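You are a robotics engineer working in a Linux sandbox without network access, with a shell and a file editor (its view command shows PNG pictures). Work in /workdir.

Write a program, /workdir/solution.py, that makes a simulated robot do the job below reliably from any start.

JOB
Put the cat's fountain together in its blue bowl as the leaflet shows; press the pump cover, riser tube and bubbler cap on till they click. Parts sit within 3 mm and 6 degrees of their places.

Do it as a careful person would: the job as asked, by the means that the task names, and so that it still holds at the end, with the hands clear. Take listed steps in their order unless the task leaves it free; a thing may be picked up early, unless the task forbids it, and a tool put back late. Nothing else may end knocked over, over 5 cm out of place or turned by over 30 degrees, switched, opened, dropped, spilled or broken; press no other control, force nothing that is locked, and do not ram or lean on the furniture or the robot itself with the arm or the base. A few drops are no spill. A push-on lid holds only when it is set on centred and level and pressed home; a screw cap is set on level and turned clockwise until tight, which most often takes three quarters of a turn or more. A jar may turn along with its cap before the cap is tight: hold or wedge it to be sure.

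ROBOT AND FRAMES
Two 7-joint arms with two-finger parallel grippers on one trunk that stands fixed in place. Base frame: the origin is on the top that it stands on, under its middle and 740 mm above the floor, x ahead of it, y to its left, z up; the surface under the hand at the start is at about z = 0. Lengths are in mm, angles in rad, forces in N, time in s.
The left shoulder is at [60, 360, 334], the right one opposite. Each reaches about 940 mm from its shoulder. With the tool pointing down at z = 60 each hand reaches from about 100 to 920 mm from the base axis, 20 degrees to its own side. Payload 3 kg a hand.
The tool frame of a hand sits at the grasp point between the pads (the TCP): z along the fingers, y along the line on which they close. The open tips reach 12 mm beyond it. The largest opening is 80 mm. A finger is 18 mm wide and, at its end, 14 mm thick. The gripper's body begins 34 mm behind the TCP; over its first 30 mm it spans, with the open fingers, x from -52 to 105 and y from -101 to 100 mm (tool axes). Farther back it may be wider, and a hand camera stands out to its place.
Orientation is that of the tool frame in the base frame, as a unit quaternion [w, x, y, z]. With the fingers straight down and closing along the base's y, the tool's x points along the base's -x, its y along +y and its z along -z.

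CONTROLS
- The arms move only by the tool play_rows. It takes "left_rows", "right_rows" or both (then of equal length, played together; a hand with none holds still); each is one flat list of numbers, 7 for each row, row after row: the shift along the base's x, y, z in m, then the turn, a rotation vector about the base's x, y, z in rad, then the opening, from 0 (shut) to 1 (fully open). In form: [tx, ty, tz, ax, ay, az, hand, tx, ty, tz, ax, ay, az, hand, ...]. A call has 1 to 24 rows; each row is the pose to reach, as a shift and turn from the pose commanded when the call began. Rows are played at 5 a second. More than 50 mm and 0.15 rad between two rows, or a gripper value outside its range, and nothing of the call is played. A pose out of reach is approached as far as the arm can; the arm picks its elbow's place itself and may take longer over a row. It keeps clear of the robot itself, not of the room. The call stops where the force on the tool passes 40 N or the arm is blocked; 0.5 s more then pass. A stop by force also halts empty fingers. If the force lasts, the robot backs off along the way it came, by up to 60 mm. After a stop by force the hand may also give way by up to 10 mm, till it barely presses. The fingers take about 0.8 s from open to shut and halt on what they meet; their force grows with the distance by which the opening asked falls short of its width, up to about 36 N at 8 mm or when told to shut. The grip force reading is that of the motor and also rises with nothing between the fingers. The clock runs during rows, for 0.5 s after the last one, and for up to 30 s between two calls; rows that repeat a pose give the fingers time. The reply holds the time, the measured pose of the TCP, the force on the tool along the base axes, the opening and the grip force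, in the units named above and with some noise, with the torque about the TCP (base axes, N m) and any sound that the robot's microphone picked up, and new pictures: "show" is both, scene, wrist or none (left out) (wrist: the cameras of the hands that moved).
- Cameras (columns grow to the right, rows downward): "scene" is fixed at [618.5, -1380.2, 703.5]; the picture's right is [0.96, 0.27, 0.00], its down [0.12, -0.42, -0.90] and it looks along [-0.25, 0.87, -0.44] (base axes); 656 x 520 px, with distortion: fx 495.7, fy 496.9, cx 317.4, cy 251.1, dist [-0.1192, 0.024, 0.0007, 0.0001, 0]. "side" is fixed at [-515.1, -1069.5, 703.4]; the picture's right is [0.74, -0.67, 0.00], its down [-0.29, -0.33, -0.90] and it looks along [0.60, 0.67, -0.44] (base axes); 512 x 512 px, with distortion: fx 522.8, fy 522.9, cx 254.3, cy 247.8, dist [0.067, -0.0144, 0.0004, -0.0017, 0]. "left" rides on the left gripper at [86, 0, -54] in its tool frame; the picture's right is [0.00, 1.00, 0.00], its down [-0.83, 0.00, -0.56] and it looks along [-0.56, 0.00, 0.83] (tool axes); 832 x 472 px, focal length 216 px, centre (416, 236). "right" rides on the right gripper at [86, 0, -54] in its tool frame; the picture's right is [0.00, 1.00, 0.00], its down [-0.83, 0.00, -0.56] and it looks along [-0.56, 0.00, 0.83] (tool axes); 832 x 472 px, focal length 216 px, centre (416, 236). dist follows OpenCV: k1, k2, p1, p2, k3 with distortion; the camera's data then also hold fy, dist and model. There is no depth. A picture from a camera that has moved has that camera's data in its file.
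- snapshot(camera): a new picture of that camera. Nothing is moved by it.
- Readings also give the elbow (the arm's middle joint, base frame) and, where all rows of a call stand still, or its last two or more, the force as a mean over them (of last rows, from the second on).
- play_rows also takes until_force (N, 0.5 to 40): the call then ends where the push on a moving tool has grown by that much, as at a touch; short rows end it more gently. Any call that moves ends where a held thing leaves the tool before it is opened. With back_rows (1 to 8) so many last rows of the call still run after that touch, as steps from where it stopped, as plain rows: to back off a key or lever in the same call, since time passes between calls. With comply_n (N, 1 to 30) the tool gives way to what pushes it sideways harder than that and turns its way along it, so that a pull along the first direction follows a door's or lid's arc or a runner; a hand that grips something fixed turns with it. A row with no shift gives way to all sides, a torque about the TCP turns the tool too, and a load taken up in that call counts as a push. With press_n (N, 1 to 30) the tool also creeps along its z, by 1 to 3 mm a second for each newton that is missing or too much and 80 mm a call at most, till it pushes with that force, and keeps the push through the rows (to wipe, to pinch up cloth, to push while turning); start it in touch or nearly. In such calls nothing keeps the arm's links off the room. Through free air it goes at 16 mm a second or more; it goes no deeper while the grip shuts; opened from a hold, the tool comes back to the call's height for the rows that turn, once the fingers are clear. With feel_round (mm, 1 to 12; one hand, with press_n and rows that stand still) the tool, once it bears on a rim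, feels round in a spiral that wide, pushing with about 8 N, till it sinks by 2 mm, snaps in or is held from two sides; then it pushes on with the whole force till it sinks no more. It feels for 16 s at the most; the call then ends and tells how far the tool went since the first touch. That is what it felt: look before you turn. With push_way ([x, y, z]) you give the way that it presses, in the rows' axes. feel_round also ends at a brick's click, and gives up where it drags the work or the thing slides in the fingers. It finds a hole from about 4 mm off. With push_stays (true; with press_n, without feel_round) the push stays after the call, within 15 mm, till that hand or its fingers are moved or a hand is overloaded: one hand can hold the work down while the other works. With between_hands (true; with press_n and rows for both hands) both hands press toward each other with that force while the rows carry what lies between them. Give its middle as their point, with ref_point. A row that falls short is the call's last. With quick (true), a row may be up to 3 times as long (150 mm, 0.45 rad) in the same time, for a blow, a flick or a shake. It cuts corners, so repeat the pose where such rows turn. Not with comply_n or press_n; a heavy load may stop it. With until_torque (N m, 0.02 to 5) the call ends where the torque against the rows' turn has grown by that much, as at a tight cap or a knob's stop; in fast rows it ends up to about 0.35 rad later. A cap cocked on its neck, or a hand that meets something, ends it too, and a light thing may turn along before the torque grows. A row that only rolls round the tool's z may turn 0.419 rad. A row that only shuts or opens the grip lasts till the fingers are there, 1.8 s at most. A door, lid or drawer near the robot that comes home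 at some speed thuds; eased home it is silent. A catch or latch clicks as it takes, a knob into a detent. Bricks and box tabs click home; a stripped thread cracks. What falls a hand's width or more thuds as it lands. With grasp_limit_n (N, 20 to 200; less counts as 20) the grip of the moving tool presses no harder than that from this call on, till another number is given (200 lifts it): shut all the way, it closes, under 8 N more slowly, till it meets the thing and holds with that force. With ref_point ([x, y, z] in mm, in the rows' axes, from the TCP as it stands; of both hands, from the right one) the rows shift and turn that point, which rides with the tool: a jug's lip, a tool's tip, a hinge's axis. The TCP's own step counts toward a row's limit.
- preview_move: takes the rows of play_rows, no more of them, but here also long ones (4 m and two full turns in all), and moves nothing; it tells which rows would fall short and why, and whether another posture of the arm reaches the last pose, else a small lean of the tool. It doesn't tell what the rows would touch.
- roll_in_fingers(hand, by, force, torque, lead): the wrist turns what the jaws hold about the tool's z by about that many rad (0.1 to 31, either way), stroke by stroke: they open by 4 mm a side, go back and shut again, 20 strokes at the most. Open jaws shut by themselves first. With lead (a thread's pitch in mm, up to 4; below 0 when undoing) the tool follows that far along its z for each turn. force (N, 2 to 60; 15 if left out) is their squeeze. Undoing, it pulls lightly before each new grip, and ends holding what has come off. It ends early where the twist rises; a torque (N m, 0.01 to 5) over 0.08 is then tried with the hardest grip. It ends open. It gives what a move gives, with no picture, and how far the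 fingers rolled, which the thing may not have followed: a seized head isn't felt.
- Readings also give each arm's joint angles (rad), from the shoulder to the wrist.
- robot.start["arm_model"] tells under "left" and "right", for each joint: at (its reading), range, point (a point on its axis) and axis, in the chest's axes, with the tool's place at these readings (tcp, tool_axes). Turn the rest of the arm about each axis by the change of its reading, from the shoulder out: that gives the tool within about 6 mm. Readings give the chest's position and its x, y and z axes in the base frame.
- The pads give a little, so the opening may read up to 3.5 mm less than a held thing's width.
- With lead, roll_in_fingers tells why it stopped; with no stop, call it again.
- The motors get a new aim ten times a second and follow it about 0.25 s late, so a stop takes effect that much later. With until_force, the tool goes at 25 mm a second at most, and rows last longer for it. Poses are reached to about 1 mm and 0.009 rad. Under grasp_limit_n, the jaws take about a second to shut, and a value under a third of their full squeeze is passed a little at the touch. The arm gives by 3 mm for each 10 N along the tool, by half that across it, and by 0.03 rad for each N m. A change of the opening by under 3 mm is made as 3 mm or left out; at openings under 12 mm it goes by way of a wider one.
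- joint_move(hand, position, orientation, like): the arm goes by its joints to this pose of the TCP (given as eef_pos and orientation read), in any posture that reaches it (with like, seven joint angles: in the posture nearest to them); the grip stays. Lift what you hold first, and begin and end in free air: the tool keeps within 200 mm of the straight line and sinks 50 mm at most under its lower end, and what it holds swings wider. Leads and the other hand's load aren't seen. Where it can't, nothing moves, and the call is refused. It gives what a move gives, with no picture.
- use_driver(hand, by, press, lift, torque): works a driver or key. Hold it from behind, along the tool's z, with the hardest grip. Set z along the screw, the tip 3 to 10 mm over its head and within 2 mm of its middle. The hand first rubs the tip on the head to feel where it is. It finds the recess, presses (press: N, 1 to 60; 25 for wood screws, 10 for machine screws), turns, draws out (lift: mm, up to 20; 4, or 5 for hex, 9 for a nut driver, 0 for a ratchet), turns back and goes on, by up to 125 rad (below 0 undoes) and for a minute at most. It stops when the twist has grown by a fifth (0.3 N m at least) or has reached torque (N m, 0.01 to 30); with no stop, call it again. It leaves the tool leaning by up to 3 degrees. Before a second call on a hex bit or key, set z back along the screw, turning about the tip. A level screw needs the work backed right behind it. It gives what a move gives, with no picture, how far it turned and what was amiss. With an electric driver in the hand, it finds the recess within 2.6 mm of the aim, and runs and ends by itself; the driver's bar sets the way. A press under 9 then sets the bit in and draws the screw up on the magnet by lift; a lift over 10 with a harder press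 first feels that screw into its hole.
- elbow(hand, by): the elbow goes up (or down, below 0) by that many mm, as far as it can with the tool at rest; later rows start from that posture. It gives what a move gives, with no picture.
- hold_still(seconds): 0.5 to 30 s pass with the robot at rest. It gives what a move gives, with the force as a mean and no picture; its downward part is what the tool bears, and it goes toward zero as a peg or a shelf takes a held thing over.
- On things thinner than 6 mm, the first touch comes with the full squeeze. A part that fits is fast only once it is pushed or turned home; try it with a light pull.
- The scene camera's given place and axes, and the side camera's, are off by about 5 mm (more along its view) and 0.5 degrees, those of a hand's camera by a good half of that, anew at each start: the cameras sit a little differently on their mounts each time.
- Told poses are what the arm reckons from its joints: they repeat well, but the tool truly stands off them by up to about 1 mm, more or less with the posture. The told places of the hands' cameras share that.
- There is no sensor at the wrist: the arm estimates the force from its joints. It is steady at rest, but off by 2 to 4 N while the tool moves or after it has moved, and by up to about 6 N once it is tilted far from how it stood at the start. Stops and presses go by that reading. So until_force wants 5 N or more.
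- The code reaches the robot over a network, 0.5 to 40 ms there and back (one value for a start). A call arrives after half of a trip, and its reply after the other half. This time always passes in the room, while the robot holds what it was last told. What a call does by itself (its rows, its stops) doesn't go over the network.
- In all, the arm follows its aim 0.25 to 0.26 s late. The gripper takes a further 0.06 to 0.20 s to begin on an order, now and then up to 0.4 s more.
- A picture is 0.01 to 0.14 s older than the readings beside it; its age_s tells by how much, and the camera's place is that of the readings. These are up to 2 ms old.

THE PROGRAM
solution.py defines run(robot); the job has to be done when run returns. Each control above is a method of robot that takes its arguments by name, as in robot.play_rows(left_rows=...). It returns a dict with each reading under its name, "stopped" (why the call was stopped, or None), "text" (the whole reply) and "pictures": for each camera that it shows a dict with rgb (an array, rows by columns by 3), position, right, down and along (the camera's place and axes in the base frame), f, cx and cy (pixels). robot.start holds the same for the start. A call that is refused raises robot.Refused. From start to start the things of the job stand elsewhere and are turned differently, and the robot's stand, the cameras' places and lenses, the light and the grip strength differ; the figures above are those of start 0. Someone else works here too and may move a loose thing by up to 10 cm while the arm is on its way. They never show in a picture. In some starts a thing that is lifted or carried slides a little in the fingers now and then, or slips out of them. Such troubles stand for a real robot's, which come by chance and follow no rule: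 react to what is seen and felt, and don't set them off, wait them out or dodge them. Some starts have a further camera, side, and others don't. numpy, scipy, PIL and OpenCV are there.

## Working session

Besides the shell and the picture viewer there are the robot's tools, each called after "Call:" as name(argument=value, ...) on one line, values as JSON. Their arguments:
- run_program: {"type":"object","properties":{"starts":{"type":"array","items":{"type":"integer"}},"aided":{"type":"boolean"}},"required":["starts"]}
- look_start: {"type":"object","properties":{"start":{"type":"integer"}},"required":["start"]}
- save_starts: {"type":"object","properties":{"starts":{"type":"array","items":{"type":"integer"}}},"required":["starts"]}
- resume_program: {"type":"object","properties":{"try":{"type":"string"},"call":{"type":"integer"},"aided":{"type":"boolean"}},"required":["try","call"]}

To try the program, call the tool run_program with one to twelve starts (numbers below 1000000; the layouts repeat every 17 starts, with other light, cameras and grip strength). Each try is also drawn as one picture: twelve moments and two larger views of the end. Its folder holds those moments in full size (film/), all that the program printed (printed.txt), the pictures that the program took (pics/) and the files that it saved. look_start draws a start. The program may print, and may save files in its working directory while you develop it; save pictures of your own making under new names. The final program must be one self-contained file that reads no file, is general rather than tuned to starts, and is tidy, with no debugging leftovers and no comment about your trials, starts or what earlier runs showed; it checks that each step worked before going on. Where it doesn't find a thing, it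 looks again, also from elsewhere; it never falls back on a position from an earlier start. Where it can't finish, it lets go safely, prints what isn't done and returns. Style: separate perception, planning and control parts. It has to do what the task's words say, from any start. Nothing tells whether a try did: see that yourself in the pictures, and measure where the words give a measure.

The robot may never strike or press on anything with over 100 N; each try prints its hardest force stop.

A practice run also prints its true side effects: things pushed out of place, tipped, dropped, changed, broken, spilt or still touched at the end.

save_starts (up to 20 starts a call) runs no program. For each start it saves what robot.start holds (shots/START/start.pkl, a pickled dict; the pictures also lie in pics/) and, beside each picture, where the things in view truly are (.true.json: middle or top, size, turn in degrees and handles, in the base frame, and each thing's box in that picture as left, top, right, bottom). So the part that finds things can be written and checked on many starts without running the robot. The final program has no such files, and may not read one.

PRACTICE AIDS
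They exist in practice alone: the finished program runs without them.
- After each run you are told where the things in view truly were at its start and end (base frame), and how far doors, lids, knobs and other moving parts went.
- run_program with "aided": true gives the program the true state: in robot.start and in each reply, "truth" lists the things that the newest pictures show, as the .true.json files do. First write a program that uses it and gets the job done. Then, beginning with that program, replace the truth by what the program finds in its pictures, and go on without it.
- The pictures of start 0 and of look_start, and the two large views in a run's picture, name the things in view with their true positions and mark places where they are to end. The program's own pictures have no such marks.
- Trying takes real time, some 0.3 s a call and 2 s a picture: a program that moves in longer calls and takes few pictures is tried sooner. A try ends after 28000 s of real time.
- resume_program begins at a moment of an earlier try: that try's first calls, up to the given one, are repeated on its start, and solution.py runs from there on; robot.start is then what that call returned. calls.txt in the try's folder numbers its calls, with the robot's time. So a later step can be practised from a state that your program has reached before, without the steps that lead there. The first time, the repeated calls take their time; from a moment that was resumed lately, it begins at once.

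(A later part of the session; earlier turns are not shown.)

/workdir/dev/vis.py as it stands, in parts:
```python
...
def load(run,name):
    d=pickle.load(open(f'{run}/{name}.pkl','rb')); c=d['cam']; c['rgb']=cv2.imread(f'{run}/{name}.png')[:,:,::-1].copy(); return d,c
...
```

View /workdir/pics/a.png

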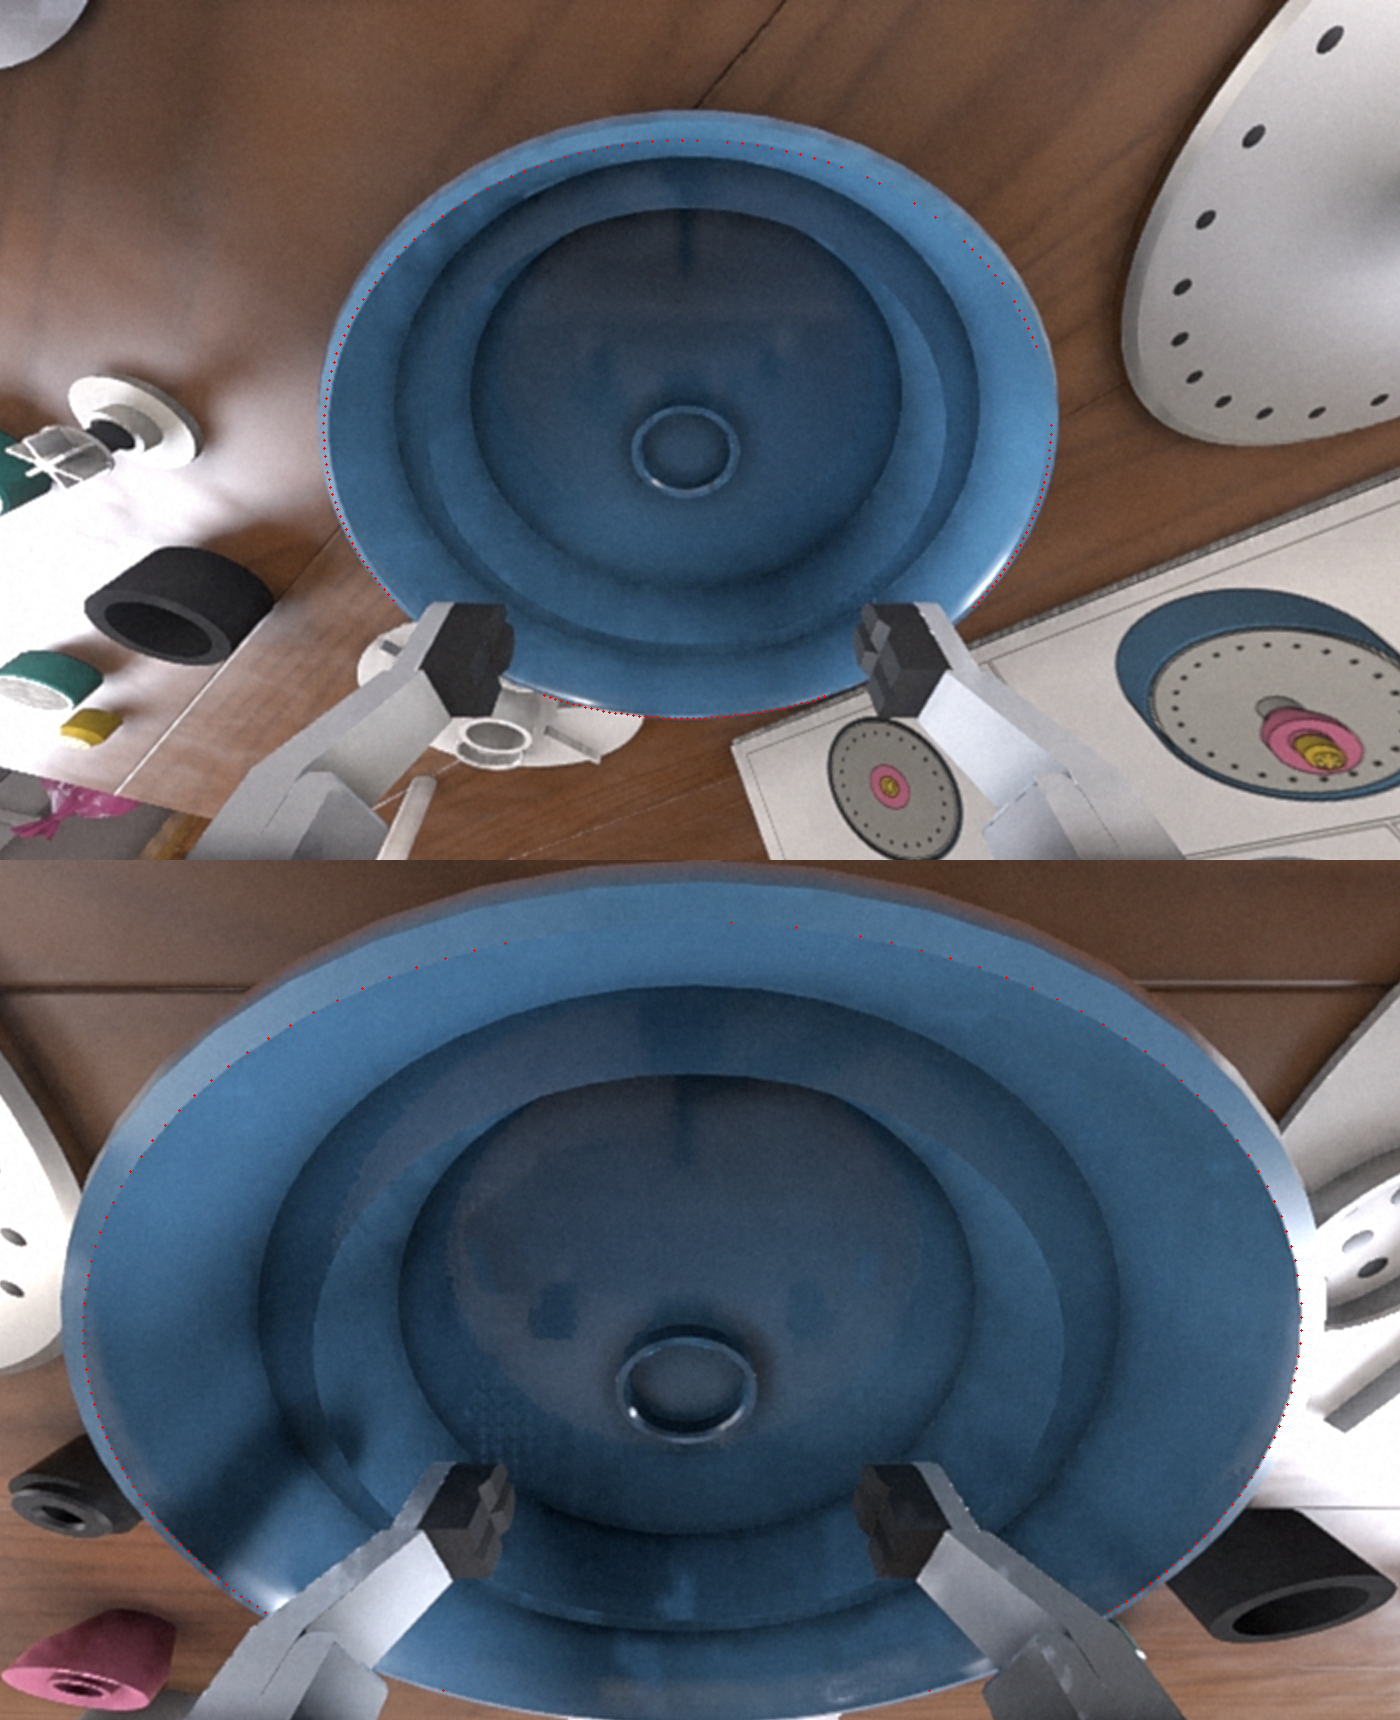

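```bash
cd /workdir; ls; ls runs dev src
```

```text
build.py
dev
kin.py
kin2.py
pics
runs
shots
solution.py
src
start0
tools_truth.py
dev:
core0.py
e1.py
e2.py
e3.py
e4.py
e5.py
explib.py
fitguard.py
fitguard2.py
geo1.py
m6.npy
rec.py
vis.py

runs:
002_start0
003_start0
004_start0
005_start0
006_start13
007_start13
008_start6

src:
a_head.py
d_plan.py
e_control.py
```

```bash
cd /workdir; cat src/a_head.py; cat src/d_plan.py
```

```text
"""Assemble the cat fountain in its bowl, in the order of the leaflet.

The right arm does the work and sees with its hand camera.  The file has five parts:
the catalogue of parts, perception, planning, control, and the job that ties them together.
Lengths are in mm, angles in rad and forces in N, in the base frame unless said otherwise.
"""
import re
from dataclasses import dataclass, field, replace

import cv2
import numpy as np
from scipy.optimize import least_squares
from scipy.spatial.transform import Rotation

UP = np.array([0.0, 0.0, 1.0])


class Trouble(Exception):
    """A step did not go as it should."""


def turn_about(axis, angle):
    """Rotation matrices about x, y or z (axis 0, 1, 2) for an angle or an array of angles."""
    angle = np.asarray(angle, float)
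    i, j = (axis + 1) % 3, (axis + 2) % 3
    matrix = np.zeros(angle.shape + (3, 3))
    matrix[..., axis, axis] = 1.0
    matrix[..., i, i] = matrix[..., j, j] = np.cos(angle)
    matrix[..., j, i] = np.sin(angle)
    matrix[..., i, j] = -np.sin(angle)
    return matrix


def unit(vectors):
    return vectors / np.maximum(np.linalg.norm(vectors, axis=-1, keepdims=True), 1e-9)


@dataclass(frozen=True, eq=False)
class Pose:
    """A frame: its origin, and its axes as the columns of a matrix."""
    at: np.ndarray
    axes: np.ndarray = field(default_factory=lambda: np.eye(3))

    def to_outer(self, points):
        return np.asarray(points, float) @ self.axes.T + self.at

    def to_inner(self, points):
        return (np.asarray(points, float) - self.at) @ self.axes

    def carrying(self, inner):
        """The outer pose of a frame that is given in this one."""
        return Pose(self.to_outer(inner.at), self.axes @ inner.axes)

    def inverse(self):
        return Pose(-self.at @ self.axes, self.axes.T)

    def shifted(self, shift):
        return Pose(self.at + shift, self.axes)

    def moved(self, shift, turn):
        """Shifted, and turned about its own origin by a rotation vector, in outer axes."""
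        return Pose(self.at + shift, Rotation.from_rotvec(turn).as_matrix() @ self.axes)

    def step_to(self, other):
        """The shift and the rotation vector that lead to another pose."""
        return other.at - self.at, Rotation.from_matrix(other.axes @ self.axes.T).as_rotvec()

    def line_to(self, other, spacing):
        """Poses along the straight way to another pose, without this one."""
        shift, turn = self.step_to(other)
        count = int(max(np.linalg.norm(shift) / spacing, np.linalg.norm(turn) / 0.12)) + 1
        return [self.moved(shift * k / count, turn * k / count) for k in range(1, count + 1)]


def tool_axes(heading, lean=0.0, roll=0.0):
    """Axes of a tool that points down, with its camera looking along the heading.

    A positive lean swings the fingers towards the heading and lowers the camera;
    the roll then raises one end of the gripper's body.
    """
    return turn_about(2, heading) @ turn_about(1, np.pi - lean) @ turn_about(0, roll)


# ======================================================================================
# Planning
# ======================================================================================

class Kinematics:
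    """Closed-form kinematics of one arm; its posture is left free by sampling the last joint."""
    UPPER_ARM = np.array([82.5, 0.0, 316.0])
    FOREARM = np.array([-82.5, 0.0, 384.0])
    WRIST_TO_TCP = np.array([-88.0, 0.0, 207.0])

    def __init__(self, model, chest):
        self.shoulder = np.add(model["point"][0], chest)
        self.low, self.high = np.array(model["range"]).T
        self.signs = np.ones(7)
        self.signs[::2] = np.sign(model["axis"][0][2])

    def links(self, joints):
        """Axes and origin of the seven links, for an array of postures."""
        angles = np.asarray(joints, float) * self.signs
        axes = [turn_about(2, angles[..., 0])]
        for k in range(1, 7):
            axes.append(axes[-1] @ turn_about(1 if k % 2 else 2, angles[..., k]))
        elbow = self.shoulder + axes[2] @ self.UPPER_ARM
        wrist = elbow + axes[3] @ self.FOREARM
        shoulder = np.broadcast_to(self.shoulder, elbow.shape)
        tcp = wrist + axes[5] @ self.WRIST_TO_TCP
        return list(zip(axes, [shoulder, shoulder, elbow, elbow, wrist, wrist, tcp]))

    def tool(self, joints):
        axes, at = self.links(joints)[-1]
        return Pose(at, axes)

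    def room_in_joints(self, joints):
        return np.minimum(joints - self.low, self.high - joints).min(axis=-1)

    def postures(self, pose, samples=160):
        """Postures within the joint ranges that bring the tool to a pose."""
        q7 = np.linspace(self.low[6], self.high[6], samples) * self.signs[6]
        wrist_axes = pose.axes @ turn_about(2, -q7)
        to_shoulder = self.shoulder - pose.at + wrist_axes @ self.WRIST_TO_TCP
        seen = np.einsum("nji,nj->ni", wrist_axes, to_shoulder)
        upper, fore = np.linalg.norm(self.UPPER_ARM), np.linalg.norm(self.FOREARM)
        kink = np.arctan2(*self.UPPER_ARM[::2]) - np.arctan2(*self.FOREARM[::2])
        found = []
        with np.errstate(invalid="ignore"):
            q4 = kink + np.arccos(((seen ** 2).sum(1) - upper ** 2 - fore ** 2) / (2 * upper * fore))
            wanted = -(turn_about(1, -q4) @ self.UPPER_ARM + self.FOREARM)
            spread = np.arccos(wanted[:, 2] / np.hypot(seen[:, 0], seen[:, 2]))
            for wrist_side in (1, -1):
                q6 = np.arctan2(-seen[:, 0], seen[:, 2]) + wrist_side * spread
                q6 = (q6 + np.pi / 2) % (2 * np.pi) - np.pi / 2
                bent = np.einsum("nij,nj->ni", turn_about(1, q6), seen)
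                q5 = np.angle(np.exp(1j * (np.arctan2(wanted[:, 1], wanted[:, 0])
                                           - np.arctan2(bent[:, 1], bent[:, 0]))))
                arm = wrist_axes @ turn_about(1, -q6) @ turn_about(2, -q5) @ turn_about(1, -q4)
                for side in (1, -1):
                    q1 = np.arctan2(side * arm[:, 1, 2], side * arm[:, 0, 2])
                    q2 = side * np.arccos(arm[:, 2, 2])
                    q3 = np.arctan2(side * arm[:, 2, 1], -side * arm[:, 2, 0])
                    found.append(np.c_[q1, q2, q3, q4, q5, q6, q7] * self.signs)
        found = np.vstack(found)
        return found[self.room_in_joints(found) > 0]


def box_edges(low, high, spacing):
    """Points along the edges of a box."""
    ticks = [np.linspace(a, b, int((b - a) / spacing) + 2) for a, b in zip(low, high)]
    points = np.stack(np.meshgrid(*ticks), -1).reshape(-1, 3)
    on_face = np.isclose(points, low) | np.isclose(points, high)
    return points[on_face.sum(1) >= 2]


FINGER_TIP = 11.0
FULL_OPENING = 80.0
HAND_POINTS = np.vstack([
    box_edges((-19, -102, -115), (19, 102, -36), 10),
    np.linspace((0, -102, -36), (0, 102, -36), 15),
    box_edges((-53, -16, -85), (-28, 16, -46), 25),
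    box_edges((-13, -13, -13), (13, 13, 13), 15) @ turn_about(1, 0.593) + (93, 0, -66),
    np.linspace((30, 0, -90), (78, 0, -66), 5),
])
FINGER_BOXES = [((-9, 0, -6), (9, 14, FINGER_TIP)), ((-9, 8, -14), (9, 20, -6)),
                ((-10, 11, -36), (10, 26, -14))]
FINGER_POINTS = np.vstack([box_edges(low, high, 12) for low, high in FINGER_BOXES])

# Balls that cover the arm: link, centre in the link's frame, radius.
ARM_BALLS = np.array([
    (0, 0, 0, -160, 62), (0, 0, -10, -110, 62), (0, 0, -45, -60, 60), (0, 0, -72, 0, 64),
    (1, 0, 72, 0, 64), (1, 0, 45, 60, 60), (1, 0, 10, 110, 60), (1, 0, 0, 170, 60),
    (2, -82, 0, -100, 56), (2, -55, 30, -50, 56), (2, 0, 55, 0, 58),
    (3, 0, -55, 0, 58), (3, -55, -30, 55, 56), (3, -82, 0, 100, 56),
    (4, 0, 0, -230, 57), (4, 0, 30, -190, 46), (4, 0, 75, -130, 36), (4, 0, 85, -70, 38),
    (4, 0, 80, 0, 54), (4, 0, 35, 0, 54),
    (5, 0, -5, 0, 54), (5, -45, 0, 0, 54), (5, -88, 0, -30, 52), (5, -88, 0, 20, 50),
    (6, 0, 0, -140, 50), (6, 0, -70, -132, 28)], float)


def hand_points(opening):
    """Points on the gripper, in the tool frame."""
    finger = FINGER_POINTS + (0, opening / 2, 0)
    return np.vstack([HAND_POINTS, finger, finger * (1, -1, 1)])


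def arm_balls(kinematics, joints):
    links = kinematics.links(joints)
    return np.stack([links[int(link)][0] @ centre + links[int(link)][1]
                     for link, *centre, _ in ARM_BALLS], axis=-2)


def solid(x, y, radius, top, bottom=-100.0):
    """An upright cylinder, as a row of the obstacle table."""
    return x, y, -1000.0, radius, bottom, top


def gap_to_rings(points, rings):
    """Distance from each point to the nearest upright ring (x, y, inner, outer, bottom, top)."""
    x, y, inner, outer, bottom, top = np.asarray(rings, np.float32).T
    points = points.astype(np.float32)[..., None, :]
    out = np.hypot(points[..., 0] - x, points[..., 1] - y)
    across = np.maximum(inner - out, out - outer)
    upward = np.maximum(bottom - points[..., 2], points[..., 2] - top)
    gaps = np.hypot(np.maximum(across, 0), np.maximum(upward, 0))
    return (gaps + np.minimum(np.maximum(across, upward), 0)).min(axis=-1)


@dataclass
class Surroundings:
    """What an arm must keep clear of, and the shape that it has meanwhile."""
    rings: list
    leaflet_x: float
    other_arm: np.ndarray
    hand: np.ndarray


class Planner:
    """Postures and collision-free ways for one arm."""
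    LEAFLET_HEIGHT = 270.0
    LEAFLET_NORMAL = np.array([-0.87, 0.0, 0.49])
    MAST = [solid(0, 0, 60, 130), solid(-40, 0, 50, 400), solid(-100, 0, 50, 950)]
    TRAVEL_GAP = 30.0

    def __init__(self, kinematics):
        self.kinematics = kinematics
        x, y, _ = kinematics.shoulder
        self.foot = [solid(x + 5.5, y + 6.2, 96.5, 161, 32), solid(x, y, 80, 40),
                     solid(x - 60, y, 100, 100)]
        self.random = np.random.default_rng(0)

    def _gap_to_room(self, points, around):
        leaflet = np.maximum((points - (around.leaflet_x, 0, 0)) @ self.LEAFLET_NORMAL,
                             points[..., 2] - self.LEAFLET_HEIGHT)
        things = gap_to_rings(points, around.rings + self.MAST)
        return np.minimum(np.minimum(things, leaflet), points[..., 2])

    def hand_gaps(self, poses, around):
        """For each tool pose, the hand's gap to the room and to the arm's foot."""
        points = np.stack([pose.to_outer(around.hand) for pose in poses])
        return self._gap_to_room(points, around).min(1), gap_to_rings(points, self.foot).min(1)

    def arm_gaps(self, joints, around):
        """For each posture, the gap of the links to all else, and of the hand to the upper arm."""
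        balls, radii, link = arm_balls(self.kinematics, joints), ARM_BALLS[:, 4], ARM_BALLS[:, 0]
        axes, at = self.kinematics.links(joints)[-1]
        hand = around.hand[::4] @ axes.transpose(0, 2, 1) + at[:, None]
        outer, wrist, root = link >= 2, link >= 5, link <= 1

        def between(points, sizes, centres, centre_sizes):
            spans = np.linalg.norm(points[:, :, None] - centres[..., None, :, :], axis=-1)
            return (spans - centre_sizes - np.reshape(sizes, (-1, 1))).min(axis=(1, 2))

        return np.min([
            (self._gap_to_room(balls[:, outer], around) - radii[outer]).min(1),
            (gap_to_rings(balls[:, outer], self.foot) - radii[outer]).min(1),
            between(balls[:, wrist], radii[wrist], balls[:, root], radii[root]) - 10,
            between(hand, 0, balls[:, root], radii[root]) - 10,
            between(balls[:, outer], radii[outer], around.other_arm, 110.0),
        ], axis=0)

    def gaps(self, joints, around):
        """For each posture, the smallest gap of all."""
        axes, at = self.kinematics.links(joints)[-1]
        points = around.hand @ axes.transpose(0, 2, 1) + at[:, None]
        return np.min([self._gap_to_room(points, around).min(1),
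                       gap_to_rings(points, self.foot).min(1),
                       self.arm_gaps(joints, around)], axis=0)

    def posture_for(self, poses, around, near):
        """The best posture at the first pose from which the arm can follow the others.

        Returns its merit and its joints, or None.
        """
        chain = [self.kinematics.postures(poses[0])]
        steady = np.ones(len(chain[0]), bool)
        for pose in poses[1:]:
            options = self.kinematics.postures(pose)
            if not len(options) or not len(chain[0]):
                return None
            change = np.linalg.norm(chain[-1][:, None] - options, axis=-1)
            steady &= change.min(1) < 0.8
            chain.append(options[change.argmin(1)])
        chain = np.stack(chain, 1)[steady]
        room = self.kinematics.room_in_joints(chain).min(1)
        merit = (100 * np.minimum(room, 0.25) - 10 * np.abs(chain[:, 0, 1])
                 - 3 * np.linalg.norm(chain[:, 0] - near, axis=1))
        best = [k for k in np.argsort(-merit)[:60:2] if room[k] > 0.02]
        if not best:
            return None
        gaps = self.arm_gaps(chain[best].reshape(-1, 7), around).reshape(len(best), -1).min(1)
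        merit = np.where(gaps > 0, merit[best] + 0.7 * np.minimum(gaps, 30), -np.inf)
        k = merit.argmax()
        return (merit[k], chain[best[k], 0]) if gaps[k] > 0 else None

    def route(self, start, goal, around):
        """Postures to pass on a clear way between two postures, or None."""
        ends = np.array([start, goal])
        end_gaps = self.gaps(ends, around)

        def clear(a, b):
            count = int(np.abs(a - b).max() / 0.04) + 2
            for way in (np.linspace(a, b, 5), np.linspace(a, b, count)):
                leeway = 50 * np.abs(way[:, None] - ends).max(-1) + end_gaps - 2
                if (self.gaps(way, around) < np.minimum(leeway.min(1), self.TRAVEL_GAP)).any():
                    return False
            return True

        way = [start, goal] if clear(start, goal) else self._grow_trees(start, goal, clear)
        return way and self._shorten(way, clear)[1:]

    def _grow_trees(self, start, goal, clear):
        """Grow a tree of clear steps from each end until the two can be joined."""
        trees = [[[start]], [[goal]]]
        for attempt in range(1200):
            mine, other = trees[attempt % 2], trees[1 - attempt % 2]
            aim = start + self.random.random() * (goal - start)
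            aim += self.random.normal(size=7) * (0.3 + attempt / 600)
            aim = np.clip(aim, self.kinematics.low + 0.08, self.kinematics.high - 0.08)
            branch = min(mine, key=lambda way: np.linalg.norm(way[-1] - aim))
            step = aim - branch[-1]
            tip = branch[-1] + step * min(1.0, 0.7 / np.linalg.norm(step))
            if not clear(branch[-1], tip):
                continue
            mine.append(branch + [tip])
            facing = min(other, key=lambda way: np.linalg.norm(way[-1] - tip))
            if clear(tip, facing[-1]):
                way = mine[-1] + facing[::-1]
                return way[::-1] if attempt % 2 else way
        return None

    @staticmethod
    def _shorten(way, clear):
        kept, k = [way[0]], 0
        while k < len(way) - 1:
            k = next((j for j in range(len(way) - 1, k + 1, -1) if clear(way[k], way[j])), k + 1)
            kept.append(way[k])
        return kept
```

```bash
cd /workdir; cat src/e_control.py; cat dev/rec.py; cat dev/e5.py; cat dev/core0.py; cat dev/geo1.py; cat dev/vis.py
```

```text
# ======================================================================================
# Control
# ======================================================================================

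class Arm:
    """Moves one arm and keeps its latest readings."""

    def __init__(self, robot, side, readings):
        self.robot, self.side, self.readings = robot, side, readings
        self.kinematics = Kinematics(robot.start["arm_model"][side], robot.start["chest position"])
        self.opening = self.width

    def _reading(self, name):
        return np.array(self.readings[f"{self.side}_{name}"], float)

    @property
    def joints(self):
        return self._reading("joint angles")

    @property
    def width(self):
        return float(self._reading("grip_width"))

    @property
    def force(self):
        return self._reading("force")

    @property
    def pose(self):
        turn = Rotation.from_quat(np.roll(self._reading("orientation"), -1))
        return Pose(self._reading("eef_pos"), turn.as_matrix())

    def _rows(self, poses):
        here, grip = self.pose, float(np.clip(self.opening / FULL_OPENING, 0, 1))
        rows = [np.r_[shift / 1000, turn, grip] for shift, turn in map(here.step_to, poses)]
        return {f"{self.side}_rows": np.concatenate(rows).tolist()}

    def _note(self, reply):
        self.readings.update(reply)
        return reply

    def play(self, poses, **options):
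        """Lead the tool through poses, one row each."""
        return self._note(self.robot.play_rows(**self._rows(poses), **options))

    def can_follow(self, poses):
        """Whether the arm can follow these poses from its present posture."""
        return "fall short" not in self.robot.preview_move(**self._rows(poses))["text"]

    def move_straight(self, pose, spacing=20.0, **options):
        return self.play(self.pose.line_to(pose, spacing), **options)

    def move_joints(self, joints):
        """Go straight in joint space, in pieces short enough to keep the way known."""
        start = self.joints
        pieces = int(np.abs(joints - start)[:6].max() / 1.0) + 1
        for posture in np.linspace(start, joints, pieces + 1)[1:]:
            pose = self.kinematics.tool(posture)
            turn = np.roll(Rotation.from_matrix(pose.axes).as_quat(), 1)
            reply = self._note(self.robot.joint_move(
                hand=self.side, position=pose.at.tolist(), orientation=turn.tolist(),
                like=posture.tolist()))
            if reply["stopped"]:
                raise Trouble(f"the {self.side} arm was stopped on its way: {reply['stopped']}")

    def set_opening(self, opening, **options):
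        self.opening = opening
        return self.play([self.pose], **options)

    def snapshot(self):
        return self.robot.snapshot(camera=self.side)["pictures"][self.side]


# ---- development only: recorder ----
import pickle, time
np.set_printoptions(precision=2, suppress=True, linewidth=170)
class Recorder:
    def __init__(s, robot):
        s._r = robot; s.start = robot.start; s.Refused = robot.Refused; s.n = 0; s.state = {}; s.truth = {}; s.tag = ''; s.log = []; s.shots = []
        s._upd(robot.start)
    def _upd(s, r):
        s.state.update({k: v for k, v in r.items() if k.startswith(('left_', 'right_', 'time'))})
        for t in r.get('truth', []):
            if 'size' in t:
                n = t['name']
                if n == 'charcoal cartridge':
                    ks = [m for m in ('c1', 'c2') if m in s.truth]
                    d = [np.linalg.norm(np.subtract(s.truth[m]['centre'], t['centre'])) for m in ks]
                    n = 'c%d' % (len(ks) + 1) if len(ks) < 2 and min(d + [99]) > 20 else ks[int(np.argmin(d))]
                s.truth[n] = t
    def __getattr__(s, name):
        f = getattr(s._r, name)
        def call(**kw):
            s.n += 1
            try: r = f(**kw)
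            except s.Refused as e:
                s.log.append((s.n, name, 'REFUSED %s' % e)); s._flush(); raise
            s._upd(r)
            if name == 'snapshot':
                pic = r['pictures'][kw['camera']]
                nm = 's%03d_%s' % (s.n, s.tag or kw['camera'])
                cv2.imwrite(nm + '.png', pic['rgb'][:, :, ::-1])
                pickle.dump({**s.state, 'truth': r.get('truth'), 'cam': {k: v for k, v in pic.items() if k != 'rgb'}, 'hand': kw['camera']}, open(nm + '.pkl', 'wb'))
                s.log.append((s.n, name, nm))
            else:
                h = kw.get('hand') or ('left' if 'left_rows' in kw else 'right')
                extra = [l for l in r['text'].split('\n') if not l.startswith(('left_', 'right_', 'chest', 'time', 'truth', 'right joints allow', 'left joints allow'))]
                opts = {k: v for k, v in kw.items() if k not in ('left_rows', 'right_rows', 'hand', 'position', 'orientation', 'like')}
                st = s.state
                s.log.append((s.n, name, h[0], 't', st['time'], st[h + '_eef_pos'], 'q', np.round(st[h + '_joint angles'], 2).tolist(), 'F', st[h + '_force'], 'w', st[h + '_grip_width'], st[h + '_gripper_force'], opts or '', r['stopped'] or '', extra or ''))
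            s._flush()
            return r
        return call
    def _flush(s):
        with open('log.txt', 'a') as f:
            for l in s.log: print(*l, file=f)
        s.log = []

def run(robot):
    robot=Recorder(robot);rd=dict(robot.start)
    A={s:Arm(robot,s,rd) for s in('left','right')};P={s:Planner(A[s].kinematics) for s in A}
    T=robot.truth
    def around(s):
        o=A['left' if s=='right' else 'right']
        return Surroundings([solid(*t['centre'][:2],t['size'][0]/2,t['foot_top_z'][1]) for n,t in T.items() if n!='fountain leaflet'],505,arm_balls(o.kinematics,o.joints),hand_points(80))
    def go(s,poses,gap=8):
        ar=around(s);g,f=P[s].hand_gaps(poses,ar)
        o=[P[s].posture_for([p],ar,A[s].joints) for p,a,b in zip(poses,g,f) if a>gap and b>3];o=[x for x in o if x]
        if not o: print('no posture');return False
        q=max(o,key=lambda x:x[0])[1];t=time.time();way=P[s].route(A[s].joints,q,ar)
        if not way: print('no way',q);return False
        try:
            for w in way: A[s].move_joints(w)
        except robot.Refused as e: print('refused',w,P[s].gaps(w[None],ar));return False
        return True
    go('left',[Pose(np.array([400,300,250.]),tool_axes(0))])
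    a=A['right'];c=np.r_[T['fountain bowl']['centre'][:2],0]
    go('right',[Pose(c+[0,0,95],tool_axes(np.pi))])
    q=a.joints;print(q)
    for z in (95,50):
        a.move_straight(Pose(c+[0,0,z],a.pose.axes));q=a.joints
        for d in ([0,1.2,-1.2,-2.4,-3.6] if z>60 else [0,1.2,-1.2]):
            w=q.copy();w[6]+=d
            if a.kinematics.room_in_joints(w)<.02 or P['right'].hand_gaps([a.kinematics.tool(w)],around('right'))[1]<5: continue
            a.move_joints(w);robot.tag='bowl';a.snapshot()
        a.move_joints(q)
    a.move_straight(Pose(c+[0,0,100],a.pose.axes))
    for n in ['impeller','foam sleeve','c2','bubbler cap','riser tube','filter holder','drinking disc','pump motor','spout cup','pump cover']:
        t=T[n];c=np.r_[t['centre'][:2],t['foot_top_z'][1]];robot.tag=n.split()[-1]
        for lean,back,up in ((0,0,22),(0,-65,45),(25,25,45)):
            if n=='filter holder': up+=25
            ps=[Pose(c+[0,0,up]-back*np.array([np.cos(y),np.sin(y),0]),tool_axes(y,np.radians(lean))) for y in np.radians(np.arange(0,360,30))]
            if go('right',ps): a.snapshot()
exec(open('src/a_head.py').read())
import pickle,glob
np.set_printoptions(precision=2,suppress=True,linewidth=170)
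def loadraw(f):
    d=pickle.load(open(f,'rb'));c=d['cam'];c['rgb']=cv2.imread(f[:-4]+'.png')[:,:,::-1].copy();return d,c
def campose(c,m):
    A=Rotation.from_matrix(np.column_stack([c['right'],c['down'],c['along']])).as_matrix()
    return Pose(np.array(c['position']),A).carrying(Pose(m[:3],Rotation.from_rotvec(m[3:6]/100).as_matrix()))
def project(c,m,P):
    v=campose(c,m).to_inner(P);return v[...,:2]/v[...,2:]*c['f']+[c['cx']-.5,c['cy']-.5]
def sample(im,uv):
    sh=uv.shape[:-1];u=uv.reshape(-1,2).astype(np.float32);n=len(u);w=1000;u=np.vstack([u,np.zeros((-n%w,2),np.float32)]).reshape(-1,w,2)
    return cv2.remap(im,u[...,0],u[...,1],cv2.INTER_CUBIC,borderMode=cv2.BORDER_REPLICATE).reshape(-1,*im.shape[2:])[:n].reshape(sh+im.shape[2:])
def circ(xy,r,z,a): return np.stack(np.broadcast_arrays(xy[0]+r*np.cos(a),xy[1]+r*np.sin(a),z+0*a),-1)
exec(open('dev/core0.py').read())
from scipy.ndimage import gaussian_filter1d
def strength(c,uv,n,o):
    im=c['rgb'].astype(np.float32);t=np.c_[-n[:,1],n[:,0]]
    pr=sum(sample(im,uv[:,None]+n[:,None]*o[:,None]+t[:,None]*k) for k in(-1,0,1))/3
    st=o[1]-o[0]
    return np.linalg.norm(gaussian_filter1d(pr,.5/st,axis=1,order=1,mode='nearest'),axis=-1)/st
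def normals(c,m,xy,r,z,a):
    uv=project(c,m,circ(xy,r,z,a));t=unit(project(c,m,circ(xy,r,z,a+.01))-uv);return uv,np.c_[t[:,1],-t[:,0]]
def seen(uv): return (uv[:,1]>3)&(uv[:,1]<415)&(uv[:,0]>3)&(uv[:,0]<828)&~((uv[:,1]>290)&(np.abs(np.abs(uv[:,0]-416)-105-np.maximum(uv[:,1]-330,0)*1.)<35+(uv[:,1]-290)*.25))
def gn(res,x,x0,sig,sc,it=8):
    for _ in range(it):
        r=res(x);J=np.stack([(res(x+1e-3*e)-r)/1e-3 for e in np.eye(len(x))],1);w=1/(1+(r/sc)**2)
        x=x-np.linalg.solve(J.T@(J*w[:,None])+np.diag(1/sig**2),J.T@(w*r)+(x-x0)/sig**2)
    return x,r
if __name__=='__main__':
    fs=sorted(glob.glob('runs/008_start6/s*_bowl.pkl'));V=[loadraw(f)[1] for f in fs]
    a=np.linspace(0,2*np.pi,240,endpoint=False)
    x0=x=np.r_[np.zeros(6),311,-349,92,60];sig=np.array([3,3,3,.5,.5,.5,5,5,.3,.1])*.5
    for it,rng in enumerate((14,10,6,3,2,2)):
        obs=[]
        for c in V:
            uv,n=normals(c,x,x[6:8],x[8],x[9],a);o=np.arange(-rng,rng+.01,.1);g=strength(c,uv,n,o)
            k=g.argmax(1);ok=(g.max(1)>6)&seen(uv)&(k>0)&(k<len(o)-1)
            obs.append((c,a[ok],(uv+n*o[k][:,None])[ok],n[ok]))
        res=lambda x:np.concatenate([((project(c,x,circ(x[6:8],x[8],x[9],aa))-p)*n).sum(1) for c,aa,p,n in obs])
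        x,r=gn(res,x,x0,sig,rng/5);print(x,np.median(np.abs(r)),len(r))
    for c,aa,p,n in obs:
        r=least_squares(lambda d:((project(c,x,circ(x[6:8]+d[:2],x[8],x[9]+d[2],aa))-p)*n).sum(1),np.zeros(3),loss='cauchy',f_scale=.4);print(r.x,np.median(np.abs(r.fun)))
    np.save('dev/m6.npy',x)
    ims=[]
    for c,aa,p,n in obs[3:5]:
        im=cv2.resize(c['rgb'],None,fx=2,fy=2,interpolation=cv2.INTER_CUBIC)
        for u in project(c,x,circ(x[6:8],x[8],x[9],aa)): cv2.circle(im,tuple(np.int32(np.round(u*2+.5))),1,(255,0,0),-1)
        ims.append(im[:860,150:1550])
    cv2.imwrite('pics/a.png',np.vstack(ims)[:,:,::-1])
import numpy as np, cv2, pickle
def load(run,name):
    d=pickle.load(open(f'{run}/{name}.pkl','rb')); c=d['cam']; c['rgb']=cv2.imread(f'{run}/{name}.png')[:,:,::-1].copy(); return d,c
def proj(c,P):
    v=np.asarray(P,float)-c['position']; z=v@c['along']
    return np.stack([c['cx']+c['f']*(v@c['right'])/z,c['cy']+c['f']*(v@c['down'])/z],-1)
def recam(c,target,span,n=500):
    """virtual upright camera aimed at the target"""
    a=np.asarray(target,float)-c['position'];D=np.linalg.norm(a);a/=D
    r=np.cross(a,[0,0,1.]);r/=np.linalg.norm(r);d=np.cross(a,r)
    f=n*D/span;u,v=np.meshgrid(np.arange(n)-n/2,np.arange(n)-n/2)
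    P=c['position']+a*f+u[...,None]*r+v[...,None]*d
    m=proj(c,P).astype(np.float32)
    return dict(position=c['position'],right=r,down=d,along=a,f=f,cx=n/2,cy=n/2,rgb=cv2.remap(c['rgb'],m[...,0]-.5,m[...,1]-.5,cv2.INTER_CUBIC))
def grid(ims,k,out='pics/a.png'):
    ims=list(ims)
    while len(ims)%k: ims.append(np.zeros_like(ims[0]))
    cv2.imwrite(out,np.vstack([np.hstack(ims[i:i+k]) for i in range(0,len(ims),k)])[:,:,::-1])
def rect(c,o,ex,ey,xr,yr,s=3,g=10):
    u,v=np.meshgrid(np.arange(xr[0],xr[1],1/s),np.arange(yr[0],yr[1],1/s))
    m=proj(c,np.asarray(o,float)+u[...,None]*np.asarray(ex)+v[...,None]*np.asarray(ey)).astype(np.float32)
    im=cv2.remap(c['rgb'],m[...,0]-.5,m[...,1]-.5,cv2.INTER_CUBIC);ov=im.copy()
    for x in range(int(np.ceil(xr[0]/g))*g,xr[1],g):
        cv2.line(ov,(int((x-xr[0])*s),0),(int((x-xr[0])*s),9999),(255,0,0) if x%(5*g)==0 else (0,200,255),1)
        if x%(5*g)==0: cv2.putText(im,str(x),(int((x-xr[0])*s)+2,12),0,.5,(0,255,0),2)
    for y in range(int(np.ceil(yr[0]/g))*g,yr[1],g):
        cv2.line(ov,(0,int((y-yr[0])*s)),(9999,int((y-yr[0])*s)),(255,0,0) if y%(5*g)==0 else (0,200,255),1)
        if y%(5*g)==0: cv2.putText(im,str(y),(2,int((y-yr[0])*s)-2),0,.5,(0,255,0),2)
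    return cv2.addWeighted(im,.7,ov,.3,0)
```

View /workdir/start0/pics/000_scene.png

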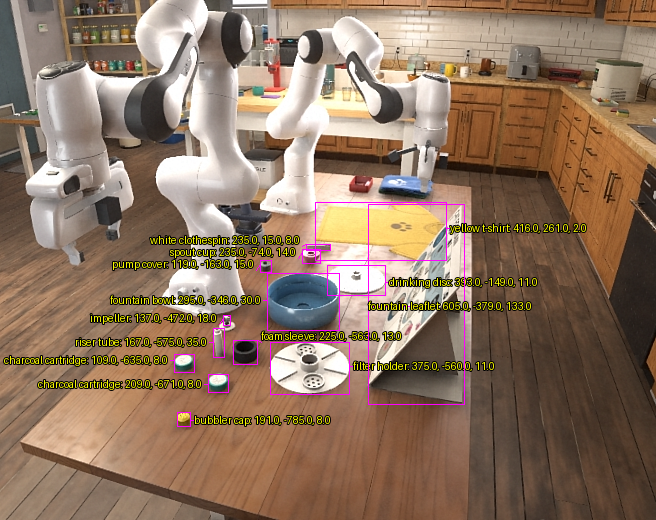

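```bash
cd /workdir; ls runs/008_start6 | grep png | tr '\n' ' '; echo; ls runs/004_start0 | grep png | tr '\n' ' '; echo; ls runs/006_start13 | grep png | tr '\n' ' '; echo; cat shots/6/pics/*scene*.true.json | python3 -c "
import json,sys
d=json.load(sys.stdin)
for t in (d if isinstance(d,list) else d.get('things',d)): print(t)
"
```

```text
film.png s009_bowl.png s011_bowl.png s013_bowl.png s015_bowl.png s019_bowl.png s021_bowl.png s023_bowl.png s029_impeller.png s033_impeller.png s037_impeller.png s040_sleeve.png s043_sleeve.png s046_sleeve.png s049_c2.png s052_c2.png s056_c2.png s059_cap.png s061_cap.png s064_cap.png s067_tube.png s069_tube.png s071_tube.png s074_holder.png s076_holder.png s079_holder.png s083_disc.png s085_disc.png s088_disc.png s091_motor.png s095_motor.png s099_motor.png s103_cup.png s106_cup.png s110_cup.png s115_cover.png s118_cover.png 
bowl1.png cap0.png cover0.png cup0.png cup1.png disc0.png film.png foam0.png holder0.png holder1.png motor0.png motor1.png riser0.png 
bowl0.png c2.png film.png hand_back.png hand_back2.png hand_cam.png hand_y.png hand_y2.png imp0.png imp2.png 
{'name': 'fountain bowl', 'centre': [311.0, -349.0, 30.0], 'size': [184.0, 184.0, 60.0], 'yaw': -90.0, 'tilt': 0, 'foot_top_z': [0.0, 60.0], 'box': [289, 189, 359, 258]}
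{'name': 'pump motor', 'centre': [268.0, -153.0, 11.0], 'size': [32.0, 32.0, 22.0], 'yaw': -87.0, 'tilt': 0, 'foot_top_z': [0.0, 22.0], 'box': [264, 269, 278, 283]}
{'name': 'impeller', 'centre': [167.0, -494.0, 18.0], 'size': [19.0, 19.0, 27.0], 'yaw': -110.0, 'tilt': 0, 'foot_top_z': [4.0, 31.0]}
{'name': 'foam sleeve', 'centre': [213.0, -579.0, 13.0], 'size': [55.0, 55.0, 26.0], 'yaw': -87.0, 'tilt': 0, 'foot_top_z': [0.0, 26.0]}
{'name': 'filter holder', 'centre': [375.0, -560.0, 11.0], 'size': [173.0, 173.0, 22.0], 'yaw': -65.0, 'tilt': 0, 'foot_top_z': [0.0, 22.0], 'box': [341, 156, 363, 199]}
{'name': 'charcoal cartridge', 'centre': [129.0, -559.0, 8.0], 'size': [40.0, 40.0, 16.0], 'yaw': -75.0, 'tilt': 0, 'foot_top_z': [0.0, 16.0]}
{'name': 'charcoal cartridge', 'centre': [177.0, -726.0, 8.0], 'size': [40.0, 40.0, 16.0], 'yaw': -99.0, 'tilt': 0, 'foot_top_z': [0.0, 16.0], 'box': [454, 190, 463, 204]}
{'name': 'drinking disc', 'centre': [394.0, -135.0, 11.0], 'size': [168.0, 168.0, 22.0], 'yaw': -94.0, 'tilt': 0, 'foot_top_z': [0.0, 22.0], 'box': [211, 218, 273, 274]}
{'name': 'spout cup', 'centre': [141.0, -66.0, 14.0], 'size': [54.0, 54.0, 28.0], 'yaw': -77.0, 'tilt': 0, 'foot_top_z': [0.0, 28.0], 'box': [256, 323, 279, 347]}
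{'name': 'pump cover', 'centre': [151.0, -191.0, 15.0], 'size': [32.0, 32.0, 29.0], 'yaw': -125.0, 'tilt': 0, 'foot_top_z': [0.0, 29.0], 'box': [302, 297, 315, 311]}
{'name': 'riser tube', 'centre': [402.0, -712.0, 35.0], 'size': [18.0, 18.0, 70.0], 'yaw': -120.0, 'tilt': 0, 'foot_top_z': [0.0, 70.0]}
{'name': 'bubbler cap', 'centre': [205.0, -779.0, 8.0], 'size': [24.0, 24.0, 16.0], 'yaw': -102.0, 'tilt': 0, 'foot_top_z': [0.0, 16.0], 'box': [457, 179, 467, 187]}
{'name': 'fountain leaflet', 'centre': [607.0, -278.0, 133.0], 'size': [420.0, 193.0, 265.0], 'yaw': -90.0, 'tilt': 0, 'foot_top_z': [0.0, 265.0], 'box': [143, 60, 324, 227]}
{'name': 'impeller stand', 'centre': [167.0, -494.0, 6.0], 'size': [38.0, 38.0, 11.0], 'yaw': -110.0, 'tilt': 0, 'foot_top_z': [0.0, 11.0]}
```

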